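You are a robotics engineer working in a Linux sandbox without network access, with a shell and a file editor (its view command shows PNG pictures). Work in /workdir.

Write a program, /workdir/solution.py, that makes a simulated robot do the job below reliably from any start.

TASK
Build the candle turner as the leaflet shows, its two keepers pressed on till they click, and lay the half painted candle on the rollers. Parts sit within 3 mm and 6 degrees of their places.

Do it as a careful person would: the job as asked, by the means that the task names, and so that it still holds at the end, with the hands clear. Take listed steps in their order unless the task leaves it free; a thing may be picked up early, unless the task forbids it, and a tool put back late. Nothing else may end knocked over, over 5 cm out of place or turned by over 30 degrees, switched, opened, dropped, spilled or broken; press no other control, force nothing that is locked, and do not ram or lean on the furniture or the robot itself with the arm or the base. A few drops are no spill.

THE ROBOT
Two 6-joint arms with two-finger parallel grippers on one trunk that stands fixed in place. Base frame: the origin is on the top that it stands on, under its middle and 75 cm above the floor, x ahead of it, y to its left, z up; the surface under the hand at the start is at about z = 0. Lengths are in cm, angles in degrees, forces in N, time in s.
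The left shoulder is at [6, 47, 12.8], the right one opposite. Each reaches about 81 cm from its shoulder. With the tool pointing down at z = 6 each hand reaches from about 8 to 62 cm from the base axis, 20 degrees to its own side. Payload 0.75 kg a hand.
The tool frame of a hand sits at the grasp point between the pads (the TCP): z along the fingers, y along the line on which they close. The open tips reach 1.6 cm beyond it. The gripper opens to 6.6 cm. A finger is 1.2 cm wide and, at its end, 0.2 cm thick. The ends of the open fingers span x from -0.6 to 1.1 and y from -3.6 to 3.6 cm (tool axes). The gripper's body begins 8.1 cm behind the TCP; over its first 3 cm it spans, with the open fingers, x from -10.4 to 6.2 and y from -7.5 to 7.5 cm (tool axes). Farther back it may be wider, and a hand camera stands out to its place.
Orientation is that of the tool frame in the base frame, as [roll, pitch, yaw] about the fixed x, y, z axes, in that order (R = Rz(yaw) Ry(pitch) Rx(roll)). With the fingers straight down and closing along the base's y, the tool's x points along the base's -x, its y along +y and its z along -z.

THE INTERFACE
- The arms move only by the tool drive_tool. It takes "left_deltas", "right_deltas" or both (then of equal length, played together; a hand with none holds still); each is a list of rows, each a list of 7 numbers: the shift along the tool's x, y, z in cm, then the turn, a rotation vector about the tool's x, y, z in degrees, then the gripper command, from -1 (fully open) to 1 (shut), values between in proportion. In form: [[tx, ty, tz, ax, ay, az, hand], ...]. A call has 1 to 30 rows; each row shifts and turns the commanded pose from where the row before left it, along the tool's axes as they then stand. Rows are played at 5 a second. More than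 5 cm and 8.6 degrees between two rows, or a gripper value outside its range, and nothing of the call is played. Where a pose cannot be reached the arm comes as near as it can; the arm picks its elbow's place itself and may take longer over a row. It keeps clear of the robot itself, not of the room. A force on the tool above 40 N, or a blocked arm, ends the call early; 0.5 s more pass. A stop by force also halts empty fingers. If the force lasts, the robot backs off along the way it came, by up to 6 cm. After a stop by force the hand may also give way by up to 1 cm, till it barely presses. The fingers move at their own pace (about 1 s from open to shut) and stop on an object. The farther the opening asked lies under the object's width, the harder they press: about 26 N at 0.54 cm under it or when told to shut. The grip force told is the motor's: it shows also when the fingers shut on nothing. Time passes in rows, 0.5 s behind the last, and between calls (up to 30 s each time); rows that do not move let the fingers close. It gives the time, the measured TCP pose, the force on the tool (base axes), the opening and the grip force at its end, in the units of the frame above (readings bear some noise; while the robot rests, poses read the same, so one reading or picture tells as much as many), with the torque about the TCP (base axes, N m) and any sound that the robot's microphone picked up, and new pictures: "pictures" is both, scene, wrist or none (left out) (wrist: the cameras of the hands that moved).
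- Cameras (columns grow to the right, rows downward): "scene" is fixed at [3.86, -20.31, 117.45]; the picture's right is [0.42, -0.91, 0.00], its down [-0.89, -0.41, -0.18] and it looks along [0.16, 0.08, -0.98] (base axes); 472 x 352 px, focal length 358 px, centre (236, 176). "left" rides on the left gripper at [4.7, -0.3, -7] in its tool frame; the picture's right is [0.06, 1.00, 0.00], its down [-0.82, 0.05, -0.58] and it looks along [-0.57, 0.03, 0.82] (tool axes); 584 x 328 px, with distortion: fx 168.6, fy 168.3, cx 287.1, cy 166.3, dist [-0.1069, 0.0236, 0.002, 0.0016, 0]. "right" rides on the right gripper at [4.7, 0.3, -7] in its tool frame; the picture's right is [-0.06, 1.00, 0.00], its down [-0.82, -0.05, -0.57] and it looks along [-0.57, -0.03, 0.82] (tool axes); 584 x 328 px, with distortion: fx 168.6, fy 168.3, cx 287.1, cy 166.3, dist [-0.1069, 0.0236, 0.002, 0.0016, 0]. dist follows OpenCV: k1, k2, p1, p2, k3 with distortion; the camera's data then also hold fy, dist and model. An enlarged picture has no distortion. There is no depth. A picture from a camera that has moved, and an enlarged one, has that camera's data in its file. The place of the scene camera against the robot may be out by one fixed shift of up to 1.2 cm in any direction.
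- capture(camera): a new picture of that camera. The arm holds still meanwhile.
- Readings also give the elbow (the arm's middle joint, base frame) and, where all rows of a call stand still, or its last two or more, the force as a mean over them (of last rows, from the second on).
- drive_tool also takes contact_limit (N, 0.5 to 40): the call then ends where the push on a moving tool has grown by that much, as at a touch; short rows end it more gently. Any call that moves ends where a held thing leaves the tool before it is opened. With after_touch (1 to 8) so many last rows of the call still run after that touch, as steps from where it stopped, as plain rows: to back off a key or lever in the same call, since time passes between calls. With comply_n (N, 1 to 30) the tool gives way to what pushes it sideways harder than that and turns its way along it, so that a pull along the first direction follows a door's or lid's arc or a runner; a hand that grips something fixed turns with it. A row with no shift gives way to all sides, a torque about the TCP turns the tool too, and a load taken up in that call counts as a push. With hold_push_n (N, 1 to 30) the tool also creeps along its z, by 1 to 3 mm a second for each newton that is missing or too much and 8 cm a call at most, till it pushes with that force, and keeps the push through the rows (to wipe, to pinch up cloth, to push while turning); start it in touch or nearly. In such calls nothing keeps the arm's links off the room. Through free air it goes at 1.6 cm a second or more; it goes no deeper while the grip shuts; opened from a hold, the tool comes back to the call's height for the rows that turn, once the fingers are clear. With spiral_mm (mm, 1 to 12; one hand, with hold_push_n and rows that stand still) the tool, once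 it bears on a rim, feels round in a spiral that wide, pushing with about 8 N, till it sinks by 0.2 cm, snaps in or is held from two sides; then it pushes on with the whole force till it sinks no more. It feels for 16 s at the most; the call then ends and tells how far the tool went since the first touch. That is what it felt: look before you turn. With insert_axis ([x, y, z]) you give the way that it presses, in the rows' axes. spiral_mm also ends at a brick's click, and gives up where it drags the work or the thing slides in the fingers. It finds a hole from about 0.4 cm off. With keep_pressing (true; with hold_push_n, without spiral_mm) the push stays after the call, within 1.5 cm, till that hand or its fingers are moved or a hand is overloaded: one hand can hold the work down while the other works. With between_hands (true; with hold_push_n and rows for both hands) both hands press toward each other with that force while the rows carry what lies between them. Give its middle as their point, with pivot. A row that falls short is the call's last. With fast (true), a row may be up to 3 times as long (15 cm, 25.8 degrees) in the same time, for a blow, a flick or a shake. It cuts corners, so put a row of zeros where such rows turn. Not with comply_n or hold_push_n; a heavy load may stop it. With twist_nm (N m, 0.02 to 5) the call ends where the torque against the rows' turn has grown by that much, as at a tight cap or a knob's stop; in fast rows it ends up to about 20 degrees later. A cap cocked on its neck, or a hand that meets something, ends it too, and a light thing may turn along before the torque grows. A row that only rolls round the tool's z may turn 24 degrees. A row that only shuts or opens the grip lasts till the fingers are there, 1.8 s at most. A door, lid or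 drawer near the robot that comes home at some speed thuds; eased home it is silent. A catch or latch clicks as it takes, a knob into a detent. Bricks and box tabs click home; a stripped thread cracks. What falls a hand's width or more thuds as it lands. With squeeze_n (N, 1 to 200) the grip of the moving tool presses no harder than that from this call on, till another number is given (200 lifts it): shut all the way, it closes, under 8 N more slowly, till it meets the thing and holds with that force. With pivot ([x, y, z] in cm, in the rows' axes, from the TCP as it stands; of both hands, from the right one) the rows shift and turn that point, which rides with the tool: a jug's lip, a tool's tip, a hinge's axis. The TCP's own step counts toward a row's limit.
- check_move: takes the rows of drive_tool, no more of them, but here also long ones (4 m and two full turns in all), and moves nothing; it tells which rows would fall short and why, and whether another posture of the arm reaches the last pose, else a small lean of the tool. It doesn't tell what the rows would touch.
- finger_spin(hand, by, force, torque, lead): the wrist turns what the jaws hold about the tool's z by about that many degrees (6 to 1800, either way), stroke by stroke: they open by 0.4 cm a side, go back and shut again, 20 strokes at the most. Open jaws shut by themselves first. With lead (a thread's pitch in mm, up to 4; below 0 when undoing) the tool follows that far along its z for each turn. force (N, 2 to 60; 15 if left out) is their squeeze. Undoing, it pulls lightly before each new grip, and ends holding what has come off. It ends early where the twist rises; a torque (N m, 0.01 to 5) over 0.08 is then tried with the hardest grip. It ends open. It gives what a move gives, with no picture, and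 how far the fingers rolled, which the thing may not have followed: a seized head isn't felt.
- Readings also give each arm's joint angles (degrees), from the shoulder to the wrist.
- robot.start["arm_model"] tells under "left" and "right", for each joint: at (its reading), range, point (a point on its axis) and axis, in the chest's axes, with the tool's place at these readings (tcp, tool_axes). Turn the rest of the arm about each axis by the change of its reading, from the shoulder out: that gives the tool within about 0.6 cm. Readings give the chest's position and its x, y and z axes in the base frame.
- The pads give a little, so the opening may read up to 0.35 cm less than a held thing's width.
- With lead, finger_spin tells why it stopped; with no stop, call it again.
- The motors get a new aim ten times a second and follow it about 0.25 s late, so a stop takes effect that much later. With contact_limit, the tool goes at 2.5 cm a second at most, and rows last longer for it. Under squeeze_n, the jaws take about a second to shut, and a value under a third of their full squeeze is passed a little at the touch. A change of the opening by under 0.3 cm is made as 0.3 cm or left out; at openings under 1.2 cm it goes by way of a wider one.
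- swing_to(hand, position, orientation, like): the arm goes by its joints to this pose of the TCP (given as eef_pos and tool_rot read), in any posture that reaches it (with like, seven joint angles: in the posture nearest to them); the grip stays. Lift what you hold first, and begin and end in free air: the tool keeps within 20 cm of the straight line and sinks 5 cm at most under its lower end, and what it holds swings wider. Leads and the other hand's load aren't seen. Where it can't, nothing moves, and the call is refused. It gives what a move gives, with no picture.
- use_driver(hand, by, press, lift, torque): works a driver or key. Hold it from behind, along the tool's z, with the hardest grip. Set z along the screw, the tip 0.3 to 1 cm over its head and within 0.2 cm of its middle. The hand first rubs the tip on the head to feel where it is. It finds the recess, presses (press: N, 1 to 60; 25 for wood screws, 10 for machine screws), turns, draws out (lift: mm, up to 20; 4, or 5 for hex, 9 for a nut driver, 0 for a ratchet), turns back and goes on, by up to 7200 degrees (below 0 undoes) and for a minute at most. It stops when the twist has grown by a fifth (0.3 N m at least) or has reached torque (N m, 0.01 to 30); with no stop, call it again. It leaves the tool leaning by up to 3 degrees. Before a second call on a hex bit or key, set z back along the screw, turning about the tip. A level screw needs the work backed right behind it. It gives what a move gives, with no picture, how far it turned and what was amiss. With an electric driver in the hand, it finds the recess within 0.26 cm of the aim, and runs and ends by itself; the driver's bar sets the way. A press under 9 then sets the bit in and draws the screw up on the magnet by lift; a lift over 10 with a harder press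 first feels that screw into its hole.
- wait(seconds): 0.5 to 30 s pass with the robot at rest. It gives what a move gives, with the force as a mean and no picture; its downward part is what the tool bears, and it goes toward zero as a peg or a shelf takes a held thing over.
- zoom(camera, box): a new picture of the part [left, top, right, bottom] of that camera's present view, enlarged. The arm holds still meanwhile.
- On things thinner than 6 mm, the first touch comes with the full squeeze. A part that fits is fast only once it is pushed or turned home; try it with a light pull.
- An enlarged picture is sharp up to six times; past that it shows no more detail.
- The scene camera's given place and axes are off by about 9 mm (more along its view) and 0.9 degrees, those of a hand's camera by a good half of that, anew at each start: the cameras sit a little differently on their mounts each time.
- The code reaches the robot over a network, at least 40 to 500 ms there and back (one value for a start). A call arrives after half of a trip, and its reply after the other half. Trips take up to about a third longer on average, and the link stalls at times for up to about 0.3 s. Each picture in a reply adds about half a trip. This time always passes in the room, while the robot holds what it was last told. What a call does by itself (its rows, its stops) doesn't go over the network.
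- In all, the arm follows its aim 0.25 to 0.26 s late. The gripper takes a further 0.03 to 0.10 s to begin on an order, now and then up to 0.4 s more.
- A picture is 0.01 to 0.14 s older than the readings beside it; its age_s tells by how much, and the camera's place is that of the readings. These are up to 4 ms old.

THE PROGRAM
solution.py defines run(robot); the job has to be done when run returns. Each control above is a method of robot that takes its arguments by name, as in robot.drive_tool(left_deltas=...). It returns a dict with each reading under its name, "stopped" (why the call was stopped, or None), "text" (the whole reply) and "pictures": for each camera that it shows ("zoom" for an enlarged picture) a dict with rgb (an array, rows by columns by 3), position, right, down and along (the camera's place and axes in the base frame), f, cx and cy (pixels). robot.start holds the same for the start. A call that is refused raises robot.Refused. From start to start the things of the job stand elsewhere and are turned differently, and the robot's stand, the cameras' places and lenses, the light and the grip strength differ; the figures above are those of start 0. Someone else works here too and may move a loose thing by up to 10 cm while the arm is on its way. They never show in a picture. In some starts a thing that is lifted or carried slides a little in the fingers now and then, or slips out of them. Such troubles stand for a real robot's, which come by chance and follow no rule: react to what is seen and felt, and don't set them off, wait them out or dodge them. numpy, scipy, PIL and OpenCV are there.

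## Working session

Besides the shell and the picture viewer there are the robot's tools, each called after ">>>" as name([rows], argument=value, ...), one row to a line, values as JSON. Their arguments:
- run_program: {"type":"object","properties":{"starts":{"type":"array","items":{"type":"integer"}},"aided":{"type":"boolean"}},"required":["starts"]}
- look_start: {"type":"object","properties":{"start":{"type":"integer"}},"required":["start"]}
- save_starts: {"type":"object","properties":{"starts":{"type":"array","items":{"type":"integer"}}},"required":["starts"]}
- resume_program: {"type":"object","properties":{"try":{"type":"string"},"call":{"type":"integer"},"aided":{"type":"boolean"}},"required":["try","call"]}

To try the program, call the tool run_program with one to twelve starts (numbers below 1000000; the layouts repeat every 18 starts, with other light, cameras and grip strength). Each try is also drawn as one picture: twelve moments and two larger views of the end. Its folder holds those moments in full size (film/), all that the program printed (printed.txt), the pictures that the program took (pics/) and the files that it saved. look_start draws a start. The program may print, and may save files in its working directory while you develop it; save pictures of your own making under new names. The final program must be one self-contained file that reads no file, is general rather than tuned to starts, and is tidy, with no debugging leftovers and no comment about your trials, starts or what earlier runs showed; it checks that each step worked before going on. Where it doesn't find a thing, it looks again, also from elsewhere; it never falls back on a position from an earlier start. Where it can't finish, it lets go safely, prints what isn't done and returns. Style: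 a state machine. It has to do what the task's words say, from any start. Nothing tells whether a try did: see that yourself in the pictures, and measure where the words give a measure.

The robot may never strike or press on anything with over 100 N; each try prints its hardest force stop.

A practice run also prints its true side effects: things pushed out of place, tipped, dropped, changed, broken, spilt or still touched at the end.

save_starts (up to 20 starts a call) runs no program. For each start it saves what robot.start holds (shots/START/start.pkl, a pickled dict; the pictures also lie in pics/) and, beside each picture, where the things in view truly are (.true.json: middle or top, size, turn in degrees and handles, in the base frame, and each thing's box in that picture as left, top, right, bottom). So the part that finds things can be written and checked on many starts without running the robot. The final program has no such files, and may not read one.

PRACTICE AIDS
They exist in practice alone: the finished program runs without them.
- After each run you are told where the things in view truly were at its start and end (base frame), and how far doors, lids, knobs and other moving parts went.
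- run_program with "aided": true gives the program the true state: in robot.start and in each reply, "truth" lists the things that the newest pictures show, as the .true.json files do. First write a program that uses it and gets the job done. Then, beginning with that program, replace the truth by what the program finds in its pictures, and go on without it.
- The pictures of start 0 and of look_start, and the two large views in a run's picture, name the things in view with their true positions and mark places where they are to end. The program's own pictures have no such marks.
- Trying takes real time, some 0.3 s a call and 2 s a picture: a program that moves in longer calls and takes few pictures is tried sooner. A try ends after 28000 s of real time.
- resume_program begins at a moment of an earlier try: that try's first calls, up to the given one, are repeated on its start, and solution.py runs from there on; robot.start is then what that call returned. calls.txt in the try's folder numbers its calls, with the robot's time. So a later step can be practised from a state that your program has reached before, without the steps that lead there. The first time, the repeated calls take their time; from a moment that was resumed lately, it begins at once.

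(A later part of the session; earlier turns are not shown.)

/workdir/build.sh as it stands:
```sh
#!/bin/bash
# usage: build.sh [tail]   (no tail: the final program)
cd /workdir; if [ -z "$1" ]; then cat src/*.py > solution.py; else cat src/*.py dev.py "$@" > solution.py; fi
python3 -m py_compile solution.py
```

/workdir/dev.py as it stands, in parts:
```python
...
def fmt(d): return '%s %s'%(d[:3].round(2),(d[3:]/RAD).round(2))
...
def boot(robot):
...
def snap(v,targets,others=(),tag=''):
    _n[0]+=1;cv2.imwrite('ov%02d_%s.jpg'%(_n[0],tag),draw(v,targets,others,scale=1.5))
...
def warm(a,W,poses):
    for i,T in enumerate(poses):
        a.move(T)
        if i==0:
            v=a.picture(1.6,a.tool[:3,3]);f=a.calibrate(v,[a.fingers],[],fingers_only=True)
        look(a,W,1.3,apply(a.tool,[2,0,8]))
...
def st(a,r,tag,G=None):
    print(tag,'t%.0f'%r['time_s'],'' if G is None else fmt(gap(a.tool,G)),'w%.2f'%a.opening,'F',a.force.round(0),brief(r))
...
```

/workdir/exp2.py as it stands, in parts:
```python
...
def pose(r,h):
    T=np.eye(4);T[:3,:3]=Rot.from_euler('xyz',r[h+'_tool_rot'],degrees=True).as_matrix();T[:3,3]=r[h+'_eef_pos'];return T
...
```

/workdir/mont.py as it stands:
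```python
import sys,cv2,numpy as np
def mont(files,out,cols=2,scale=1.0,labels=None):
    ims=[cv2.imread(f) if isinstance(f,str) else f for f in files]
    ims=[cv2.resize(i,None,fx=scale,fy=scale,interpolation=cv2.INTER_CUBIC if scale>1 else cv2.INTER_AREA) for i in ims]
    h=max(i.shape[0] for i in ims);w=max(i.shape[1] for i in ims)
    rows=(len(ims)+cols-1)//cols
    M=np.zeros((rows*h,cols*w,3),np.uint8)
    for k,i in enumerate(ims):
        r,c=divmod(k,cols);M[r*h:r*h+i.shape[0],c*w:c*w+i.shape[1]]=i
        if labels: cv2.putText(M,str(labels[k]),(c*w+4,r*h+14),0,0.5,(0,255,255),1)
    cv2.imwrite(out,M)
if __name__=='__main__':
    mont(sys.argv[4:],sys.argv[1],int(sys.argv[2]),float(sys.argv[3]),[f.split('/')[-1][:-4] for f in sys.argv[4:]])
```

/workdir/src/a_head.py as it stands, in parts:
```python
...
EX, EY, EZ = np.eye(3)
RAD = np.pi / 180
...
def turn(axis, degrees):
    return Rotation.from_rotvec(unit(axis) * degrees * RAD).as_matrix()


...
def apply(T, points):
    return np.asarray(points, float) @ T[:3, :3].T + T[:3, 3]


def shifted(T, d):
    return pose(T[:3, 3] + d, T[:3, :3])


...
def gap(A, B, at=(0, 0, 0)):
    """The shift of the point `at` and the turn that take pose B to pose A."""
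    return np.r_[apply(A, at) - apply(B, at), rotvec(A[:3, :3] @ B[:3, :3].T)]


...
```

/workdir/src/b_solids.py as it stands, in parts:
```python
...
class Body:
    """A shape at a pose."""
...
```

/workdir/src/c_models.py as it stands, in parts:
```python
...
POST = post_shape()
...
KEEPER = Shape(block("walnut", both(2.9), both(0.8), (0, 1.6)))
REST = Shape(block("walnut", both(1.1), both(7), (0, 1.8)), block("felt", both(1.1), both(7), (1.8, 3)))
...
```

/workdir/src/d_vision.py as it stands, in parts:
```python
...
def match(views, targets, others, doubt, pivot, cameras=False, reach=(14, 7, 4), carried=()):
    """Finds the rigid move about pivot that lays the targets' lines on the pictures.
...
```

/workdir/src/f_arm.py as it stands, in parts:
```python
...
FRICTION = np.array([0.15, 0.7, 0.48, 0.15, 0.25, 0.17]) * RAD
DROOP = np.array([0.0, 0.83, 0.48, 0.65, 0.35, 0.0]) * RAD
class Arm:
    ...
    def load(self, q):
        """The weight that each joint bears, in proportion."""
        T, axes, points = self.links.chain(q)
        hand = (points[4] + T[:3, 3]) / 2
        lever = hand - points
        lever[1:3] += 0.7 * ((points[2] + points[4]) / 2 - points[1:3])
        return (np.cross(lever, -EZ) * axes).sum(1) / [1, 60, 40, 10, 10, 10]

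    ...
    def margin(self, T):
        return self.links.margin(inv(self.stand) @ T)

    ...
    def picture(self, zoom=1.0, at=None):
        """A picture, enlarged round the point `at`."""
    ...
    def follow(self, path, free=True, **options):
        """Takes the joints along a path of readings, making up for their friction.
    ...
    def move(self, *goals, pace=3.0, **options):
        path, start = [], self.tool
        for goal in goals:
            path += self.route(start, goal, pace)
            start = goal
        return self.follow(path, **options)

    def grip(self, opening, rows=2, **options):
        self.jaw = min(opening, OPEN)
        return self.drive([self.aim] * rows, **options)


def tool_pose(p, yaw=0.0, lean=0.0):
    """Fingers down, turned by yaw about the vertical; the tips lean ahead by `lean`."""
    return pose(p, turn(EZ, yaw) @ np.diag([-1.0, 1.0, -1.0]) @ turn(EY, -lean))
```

View /workdir/tmp/m.png

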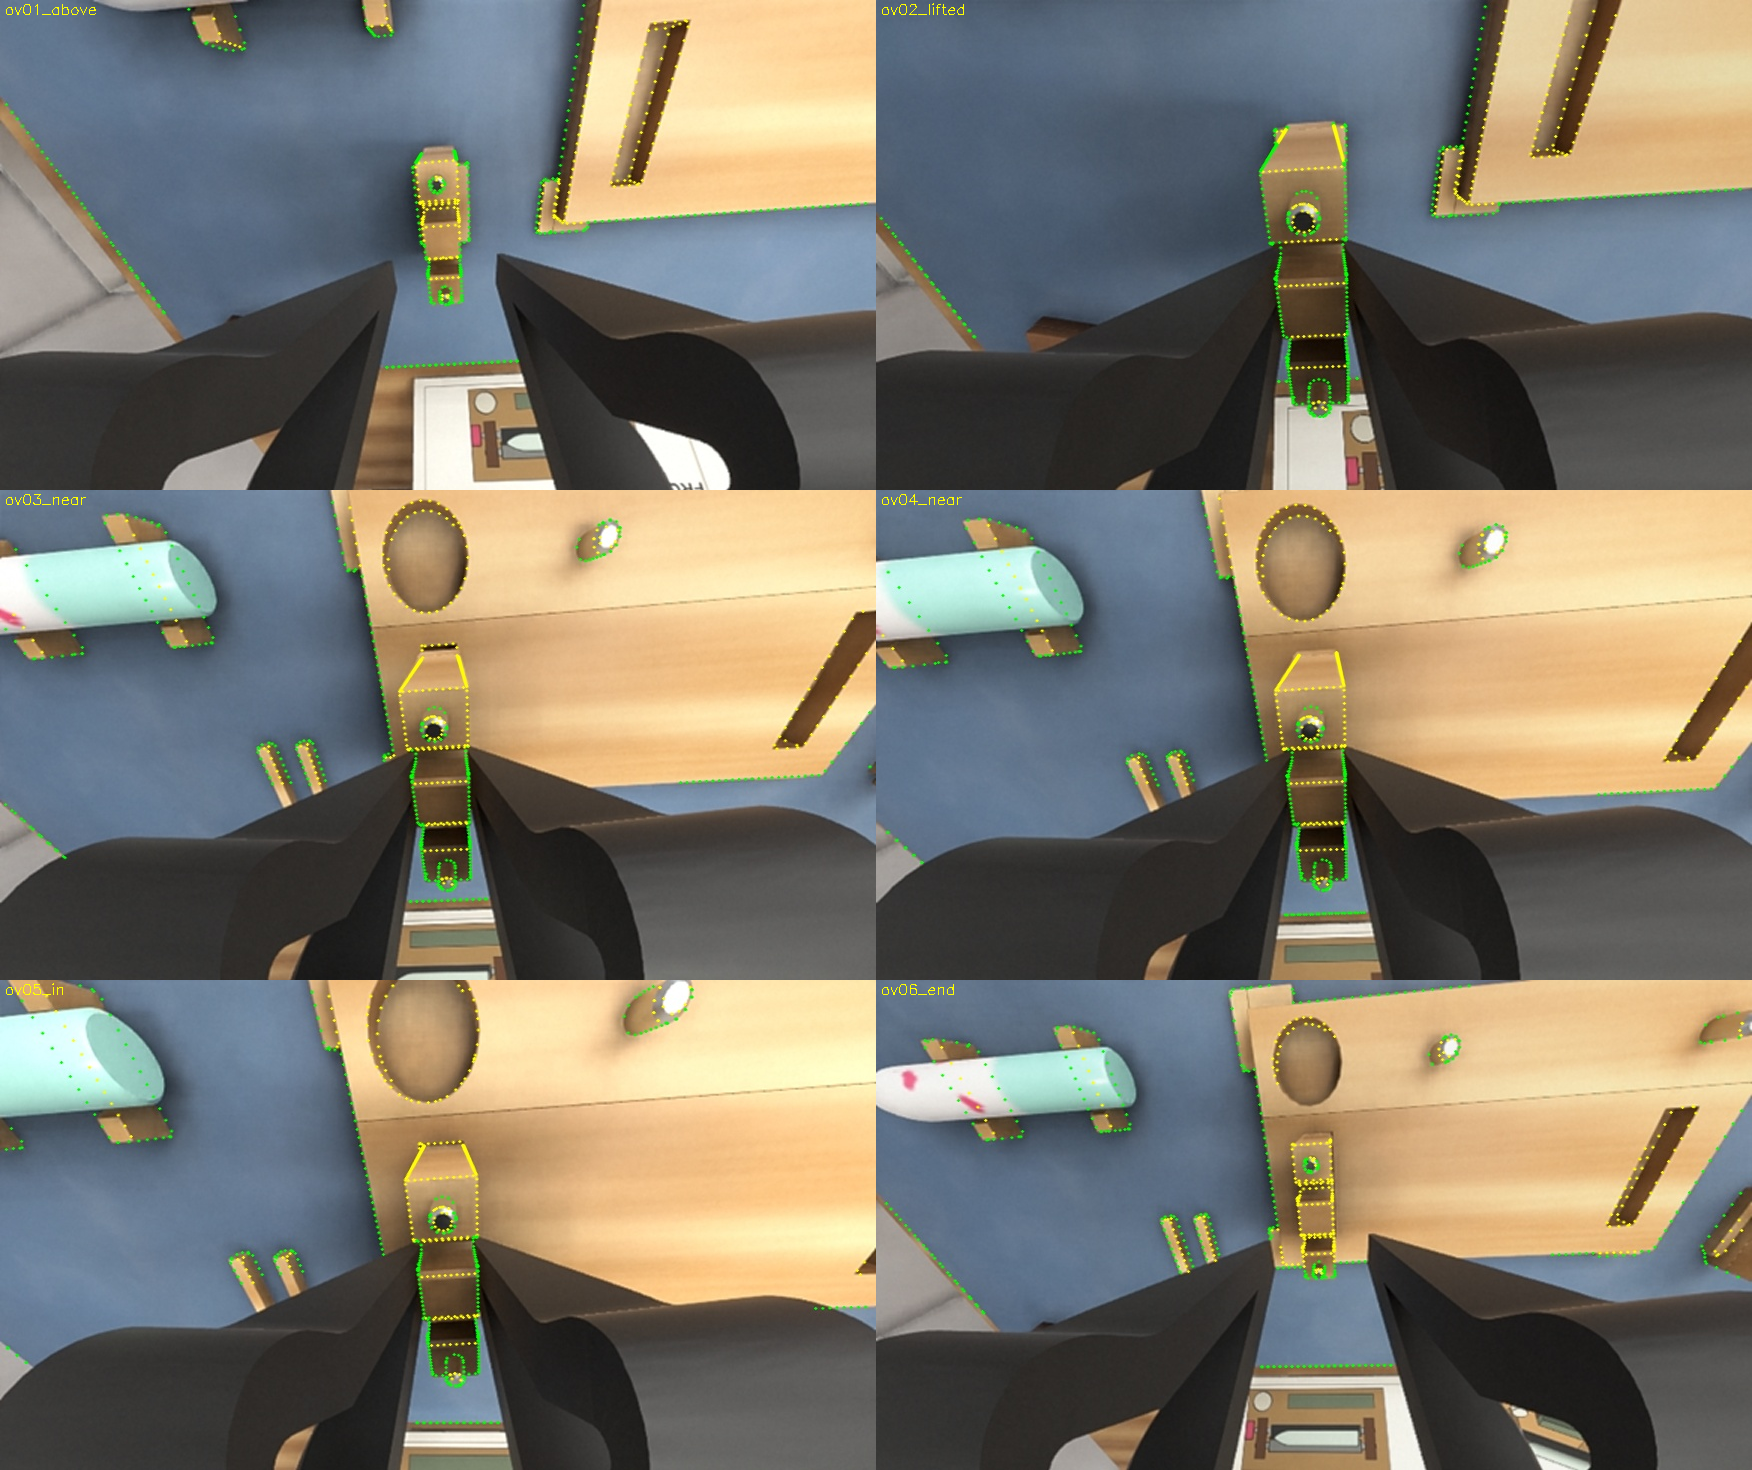

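View /workdir/runs/008_start0/film.png

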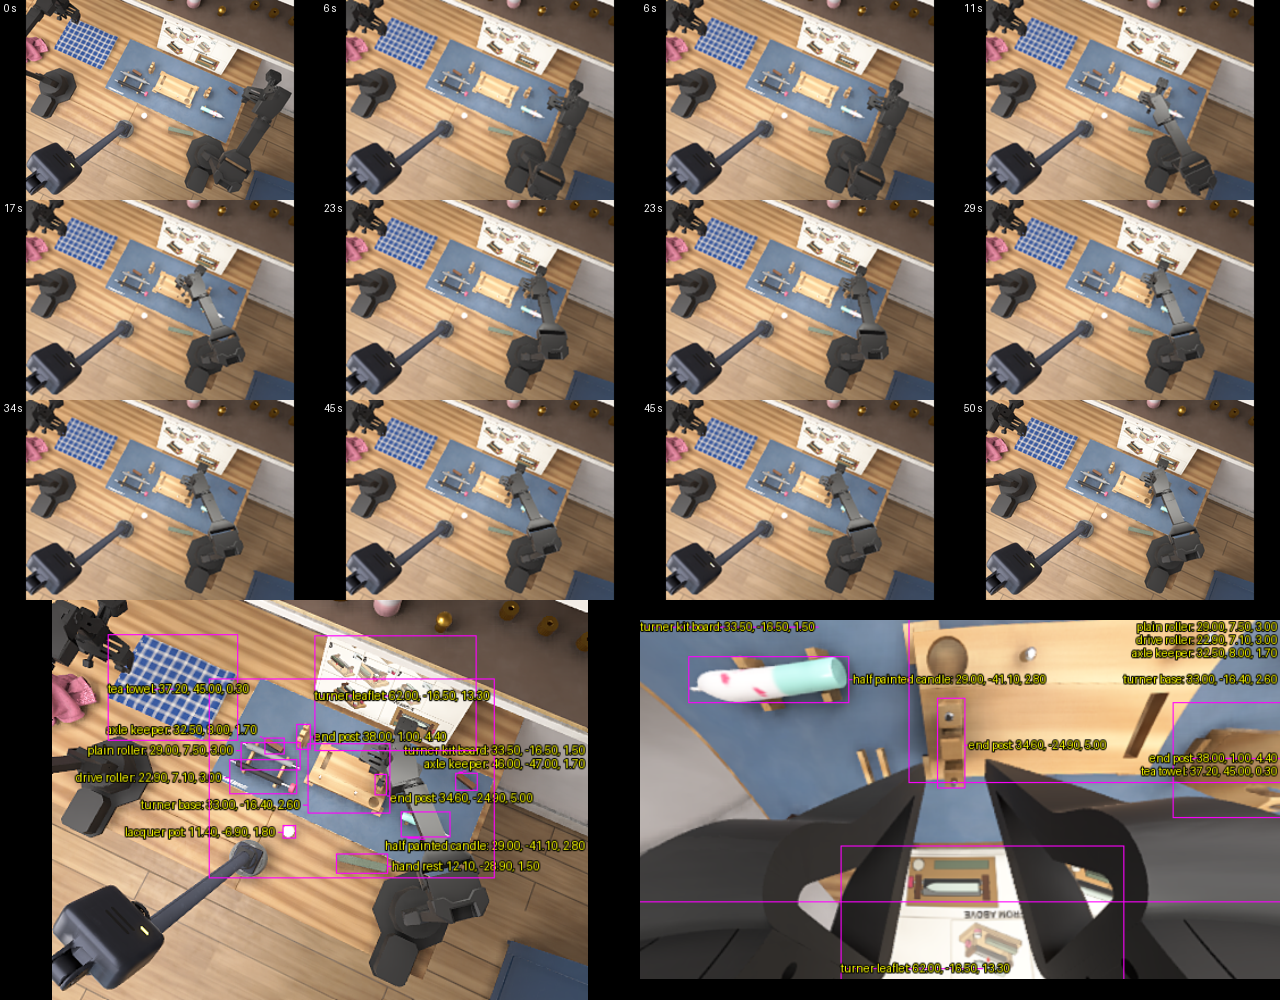

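```bash
cd /workdir; ls runs/008_start0/film runs/003_start15/pics; python3 mont.py tmp/m.png 2 1.3 runs/003_start15/pics/011_zoom.png runs/003_start15/pics/012_zoom.png; python3 -c "
import pickle
s=pickle.load(open('shots/0/start.pkl','rb'));print(s['arm_model']['right'])"
```

```text
runs/003_start15/pics:
000_left.json
000_left.png
000_right.json
000_right.png
000_scene.json
000_scene.png
001_zoom.json
001_zoom.png
002_zoom.json
002_zoom.png
003_zoom.json
003_zoom.png
004_zoom.json
004_zoom.png
005_zoom.json
005_zoom.png
006_zoom.json
006_zoom.png
007_zoom.json
007_zoom.png
008_zoom.json
008_zoom.png
009_zoom.json
009_zoom.png
010_zoom.json
010_zoom.png
011_zoom.json
011_zoom.png
012_zoom.json
012_zoom.png

runs/008_start0/film:
00_0s.png
01_6s.png
02_6s.png
03_11s.png
04_17s.png
05_23s.png
06_23s.png
07_29s.png
08_34s.png
09_45s.png
10_45s.png
11_50s.png
{'at': [-4.77, -14.06, 0.0, 88.6, -0.17, 106.24, -4.77], 'range': [[-175.0, 175.0], [-104.0, 70.0], [0.0, 0.0], [2.0, 178.0], [-175.0, 175.0], [-105.0, 126.0], [-175.0, 175.0]], 'point': [[6.0, -47.0, -4.8], [6.0, -47.0, 0.0], [6.0, -47.0, 0.0], [4.5, -46.87, 30.55], [23.71, -48.48, 35.88], [33.31, -49.28, 38.55], [33.17, -49.3, 28.08]], 'axis': [[0.0, 0.0, 1.0], [0.0832, 0.9965, 0.0], [0.0, 0.0, 0.0], [0.0832, 0.9965, 0.0], [0.9605, -0.0802, 0.2666], [0.084, 0.9965, -0.0028], [-0.0137, -0.0017, -0.9999]], 'slides': [False, False, False, False, False, False, False], 'tcp': [33.04, -49.31, 18.58], 'tool_axes': [[-0.9999, 0.0017, 0.013], [0.0016, 1.0, -0.0017], [-0.013, -0.0017, -0.9999]]}
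```

View /workdir/tmp/m.png

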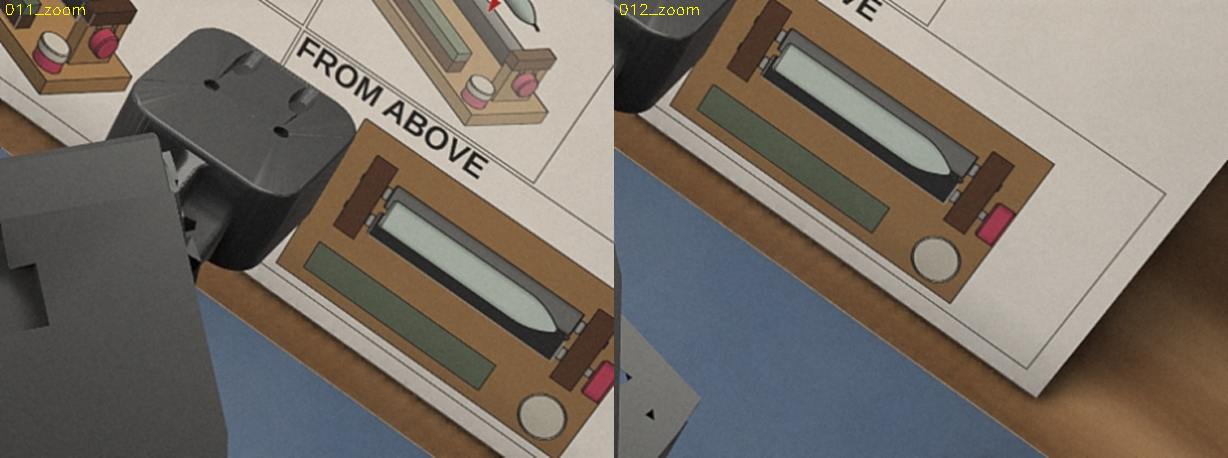

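```bash
cd /workdir; cat > tmp/leaf.py <<'E'
import cv2,numpy as np
im=cv2.imread('runs/003_start15/pics/012_zoom.png');print(im.shape)
big=cv2.resize(im,None,fx=3,fy=3,interpolation=cv2.INTER_CUBIC);cv2.imwrite('tmp/big.png',big)
# rest corners & base corners
src=np.float32([[(672-614)/1.3,105/1.3],[(951-614)/1.3,302/1.3],[(1054-614)/1.3,164/1.3],[(755-614)/1.3,-40/1.3]])
im1=cv2.imread('runs/003_start15/pics/011_zoom.png')
# use 011 to find top-left corner, offset between both pictures by template matching
r=cv2.matchTemplate(im,im1[150:300,250:440],cv2.TM_CCOEFF_NORMED);_,m,_,loc=cv2.minMaxLoc(r);off=np.array(loc)-[250,150];print(m,off)
src[3]=np.array([363,119])/1.3+off;src[0]=np.array([276,262])/1.3+off
S=50
dst=np.float32([[-11.2,6],[11.2,6],[11.2,-6],[-11.2,-6]])*S+[13*S,7*S]
H=cv2.getPerspectiveTransform(src,dst.astype(np.float32))
o=cv2.warpPerspective(im,H,(26*S,14*S),flags=cv2.INTER_CUBIC)
for y in(-8.5,-7.2,0,7.2,8.5): cv2.line(o,(int((13+y)*S),0),(int((13+y)*S),14*S),(0,255,255),1)
cv2.imwrite('tmp/m.png',o)
E
python3 tmp/leaf.py
```

```text
(352, 472, 3)
0.9924513697624207 [-169 -121]
```

View /workdir/tmp/m.png

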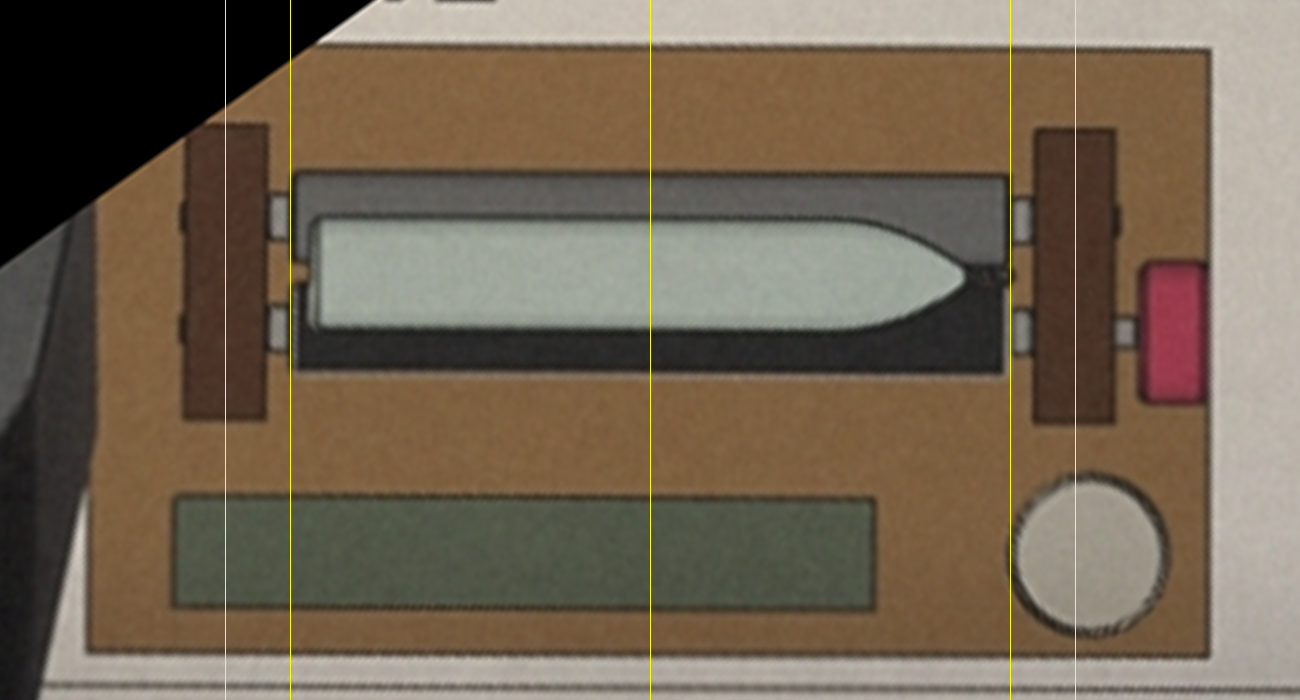

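```bash
cd /workdir
cat > exp5.py <<'E'
def main(robot):
    arms,scene,W=boot(robot);a=arms['right'];l=arms['left']
    warm(a,W,[tool_pose([-6,-10,15],0,10),tool_pose([-3,2,14],40,10),tool_pose([-2,-6,13],-10,-5)])
    warm(l,W,[tool_pose([-6,22,17],-30,10),tool_pose([-3,18,18],-60,20)])
    B=np.array([33,-16.5,0])
    l.move(tool_pose([-3,15,14],-80,65))
    items=[('keeper',KEEPER,pose(np.array([46,-47,.9])-B,turn(EZ,-15+90)),0,.4,3.2),
           ('post',POST,pose([5,-17.5,.9]),0,3.9,3.2),
           ('rest',REST,pose(np.array([12.1,-28.9,0])-B,turn(EZ,-79+90)),90,1.0,4.5)]
    for name,shape,T,yaw,h,op in items:
        G=T@tool_pose([0,0,h+1.6],yaw)@pose([-.37,0,0])
        print(name,a.margin(G))
        a.jaw=op
        a.move(shifted(G,[0,0,8]))
        b=Body(shape,T);v=a.picture(1.5,b.centre)
        f=match([v],[b],W+[a.fingers],[.4,.4,.05,.5*RAD,.5*RAD,3*RAD],b.centre,reach=(30,14,7,4));b.T=f.move@b.T;snap(v,[b],[a.fingers],name);print(f.found,fmt(gap(b.T,T)))
        G=b.T@tool_pose([0,0,h+1.6],yaw)@pose([-.37,0,0])
        for z in(2.5,0): r=a.move(shifted(G,[0,0,z]),pace=1.2)
        r=a.grip(0,3);st(a,r,'grip',G)
        a.move(shifted(G,[0,0,10]))
        v=a.picture(1.0)
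        for yw,ln,p in((10,0,[0,1,25]),(80,35,[0,1,24])):
            r=a.move(tool_pose(p,yw,ln));st(a,r,'show')
            l.picture(4 if name!='rest' else 2,apply(a.tool,[0,0,1.6+h/2]))
            if name=='keeper': l.picture(1)
        a.move(shifted(G,[0,0,10]));a.move(shifted(G,[0,0,2]));a.move(G,pace=.7);a.grip(op,3);a.move(shifted(G,[0,0,12]))
    for yw in(0,90):
        a.move(tool_pose([0,-8,10],yw,0))
        v=l.picture(1.5,apply(a.tool,[0,0,-10]));robot.extra.append((v.T,a.tool))
E
./build.sh exp5.py
```

```text
(no output)
```

>>> run_program(starts=[0])

```text
start 0: the program ran to its end; ended at 144 s after 75 calls; force stops 0; side effects: none; picture: runs/009_start0/film.png
truly, at the start (base frame, cm): end post middle [38.0, 1.0, 4.4], turned -90.0 degrees; end post middle [38.0, -34.0, 4.4], turned -90.0 degrees; plain roller middle [29.0, 7.5, 3.0], turned -180.0 degrees; drive roller middle [23.0, 7.1, 3.0], turned 2.0 degrees; hand rest middle [12.1, -28.9, 1.5], turned -79.0 degrees; half painted candle middle [29.0, -41.1, 2.8], turned 0.0 degrees; lacquer pot middle [11.4, -6.9, 1.8], turned -60.0 degrees; axle keeper middle [32.5, 8.0, 1.7], turned -8.0 degrees; axle keeper middle [46.0, -47.0, 1.7], turned -15.0 degrees; tea towel middle [37.2, 45.0, 0.3], its own corners [[48.6, 61.7, 0.1], [48.1, 61.5, 0.3], [48.2, 60.9, 0.4], [48.2, 60.4, 0.6]], 26% lying open; turner base middle [33.0, -16.5, 2.6], turned -90.0 degrees
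truly, at the end (base frame, cm): end post middle [38.0, 1.0, 4.4], turned -90.0 degrees; end post middle [37.9, -34.1, 4.4], turned -90.0 degrees; plain roller middle [29.0, 7.5, 3.0], turned -180.0 degrees; drive roller middle [22.9, 7.1, 3.0], turned 0.0 degrees; hand rest middle [11.9, -28.9, 1.5], turned -79.0 degrees; half painted candle middle [29.0, -41.1, 2.8], turned 0.0 degrees; lacquer pot middle [11.4, -6.9, 1.8], turned -60.0 degrees; axle keeper middle [32.5, 8.0, 1.7], turned -8.0 degrees; axle keeper middle [46.0, -47.2, 1.7], turned -15.0 degrees; turner base middle [33.0, -16.5, 2.6], turned -90.0 degrees; turner kit board middle [33.5, -16.5, 1.5], turned -90.0 degrees; turner leaflet middle [62.0, -16.5, 13.3], turned -90.0 degrees
 cal 0.74 477 [-0.39 -0.67  0.06] [1.05 1.82 0.6 ]
 cal 0.77 540 [ 0.15 -0.07  0.01] [ 0.16  0.06 -0.05]
 cal 0.82 416 [-0.04  0.01 -0.  ] [-0.07  0.05  0.13]
 cal 0.71 616 [-0.49 -0.46 -0.  ] [ 0.22 -1.83 -2.59]
 cal 0.76 625 [ 0.   -0.03  0.02] [ 0.2   0.08 -0.06]
keeper 46.38925700639023
0.5933449034561475 [ 0.03  0.08 -0.01] [-0.03  0.01 -0.36]
grip t42 [0.   0.07 0.02] [ 0.19  0.42 -0.16] w1.52 F [2. 0. 6.] 
show t49  w1.52 F [-7. -9. -7.] 
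show t54  w1.52 F [5. 5. 2.] 
post 48.69221350940697
0.6959226687867143 [0.01 0.02 0.01] [-0.05 -0.17  0.22]
grip t77 [ 0.   -0.07 -0.18] [-0.37  0.01  0.18] w1.31 F [2. 1. 3.] 
show t82  w1.31 F [-6. -8. -6.] 
show t87  w1.31 F [7. 7. 3.] 
rest 28.93098472633801
0.47678328320221414 [-0.02  0.06 -0.  ] [-0.    0.    0.37]
grip t110 [-0.04 -0.2  -0.17] [-0.27  0.2   0.36] w2.14 F [-1.  1.  6.] 
show t118  w2.14 F [-7. -8. -5.] 
show t122  w2.14 F [8. 7. 2.]
```

```bash
cd /workdir; ls runs/009_start0/pics/*zoom.png | wc -l; python3 mont.py tmp/m.png 3 1 $(ls runs/009_start0/pics/*zoom.png | tail -16 | grep -v -e 016 )
```

```text
27
```

View /workdir/tmp/m.png

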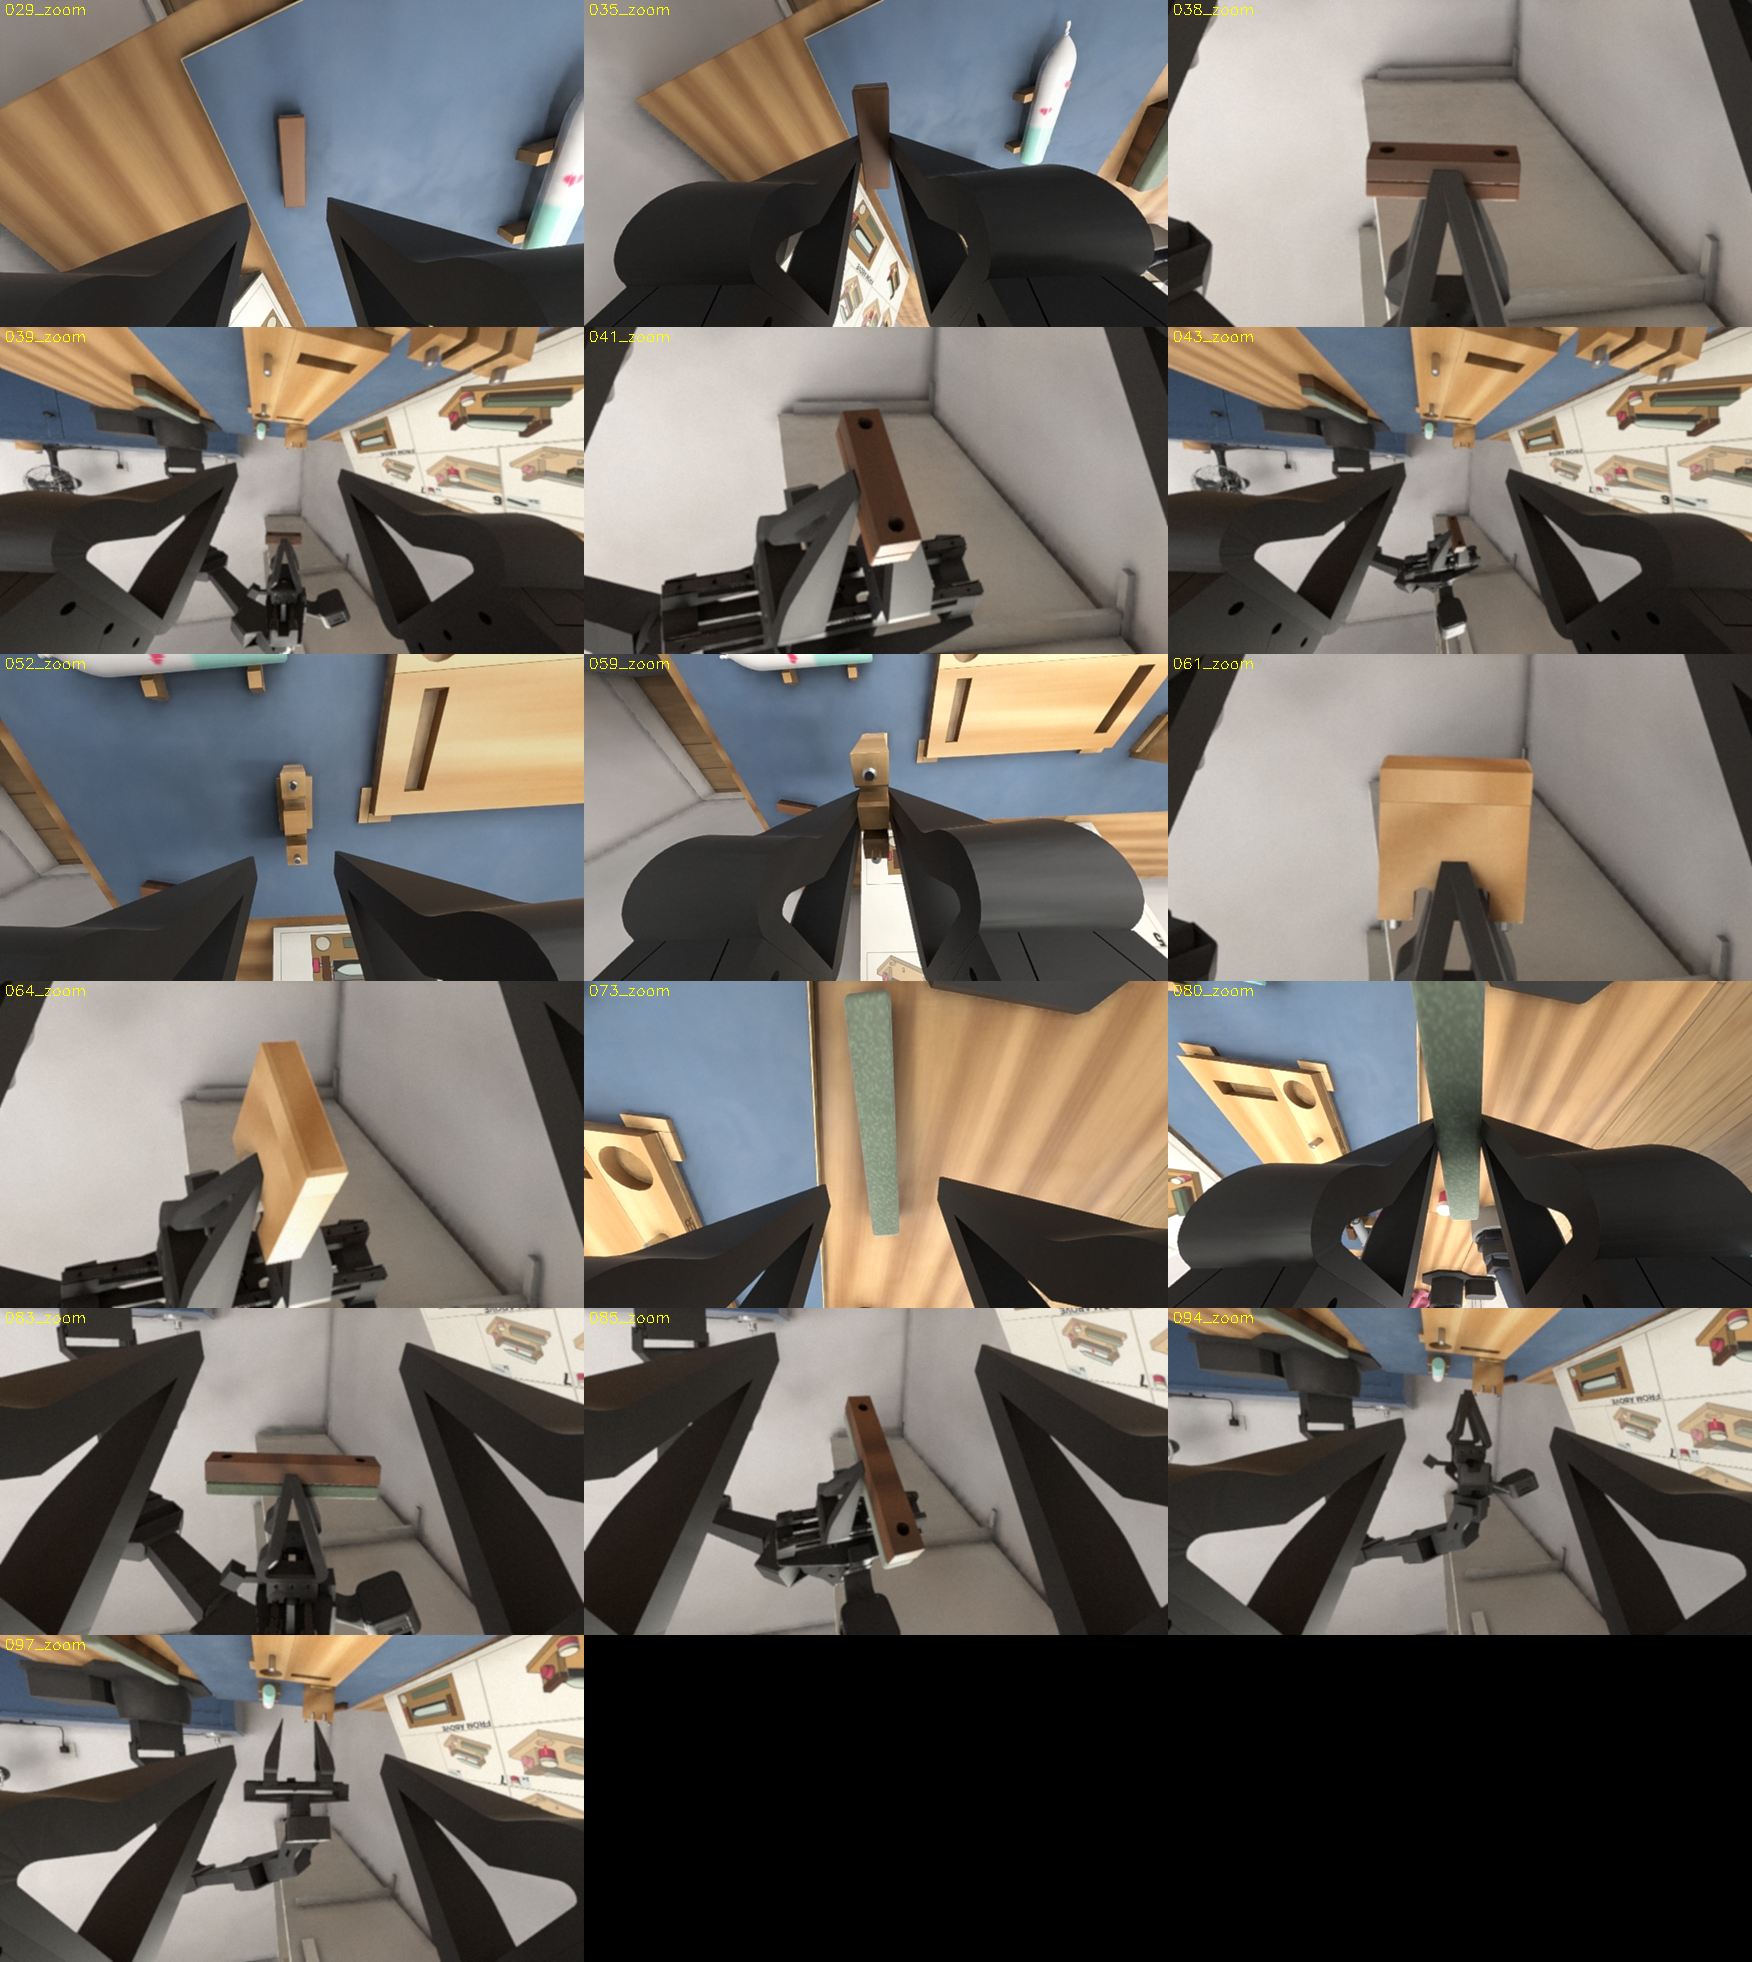

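```bash
cd /workdir; ls runs/004_start0/pics/*zoom.png runs/005_start0/pics/*zoom.png | wc -l; python3 mont.py tmp/m.png 5 0.6 $(ls runs/004_start0/pics/*zoom.png runs/005_start0/pics/*zoom.png | head -60)
```

```text
42
```

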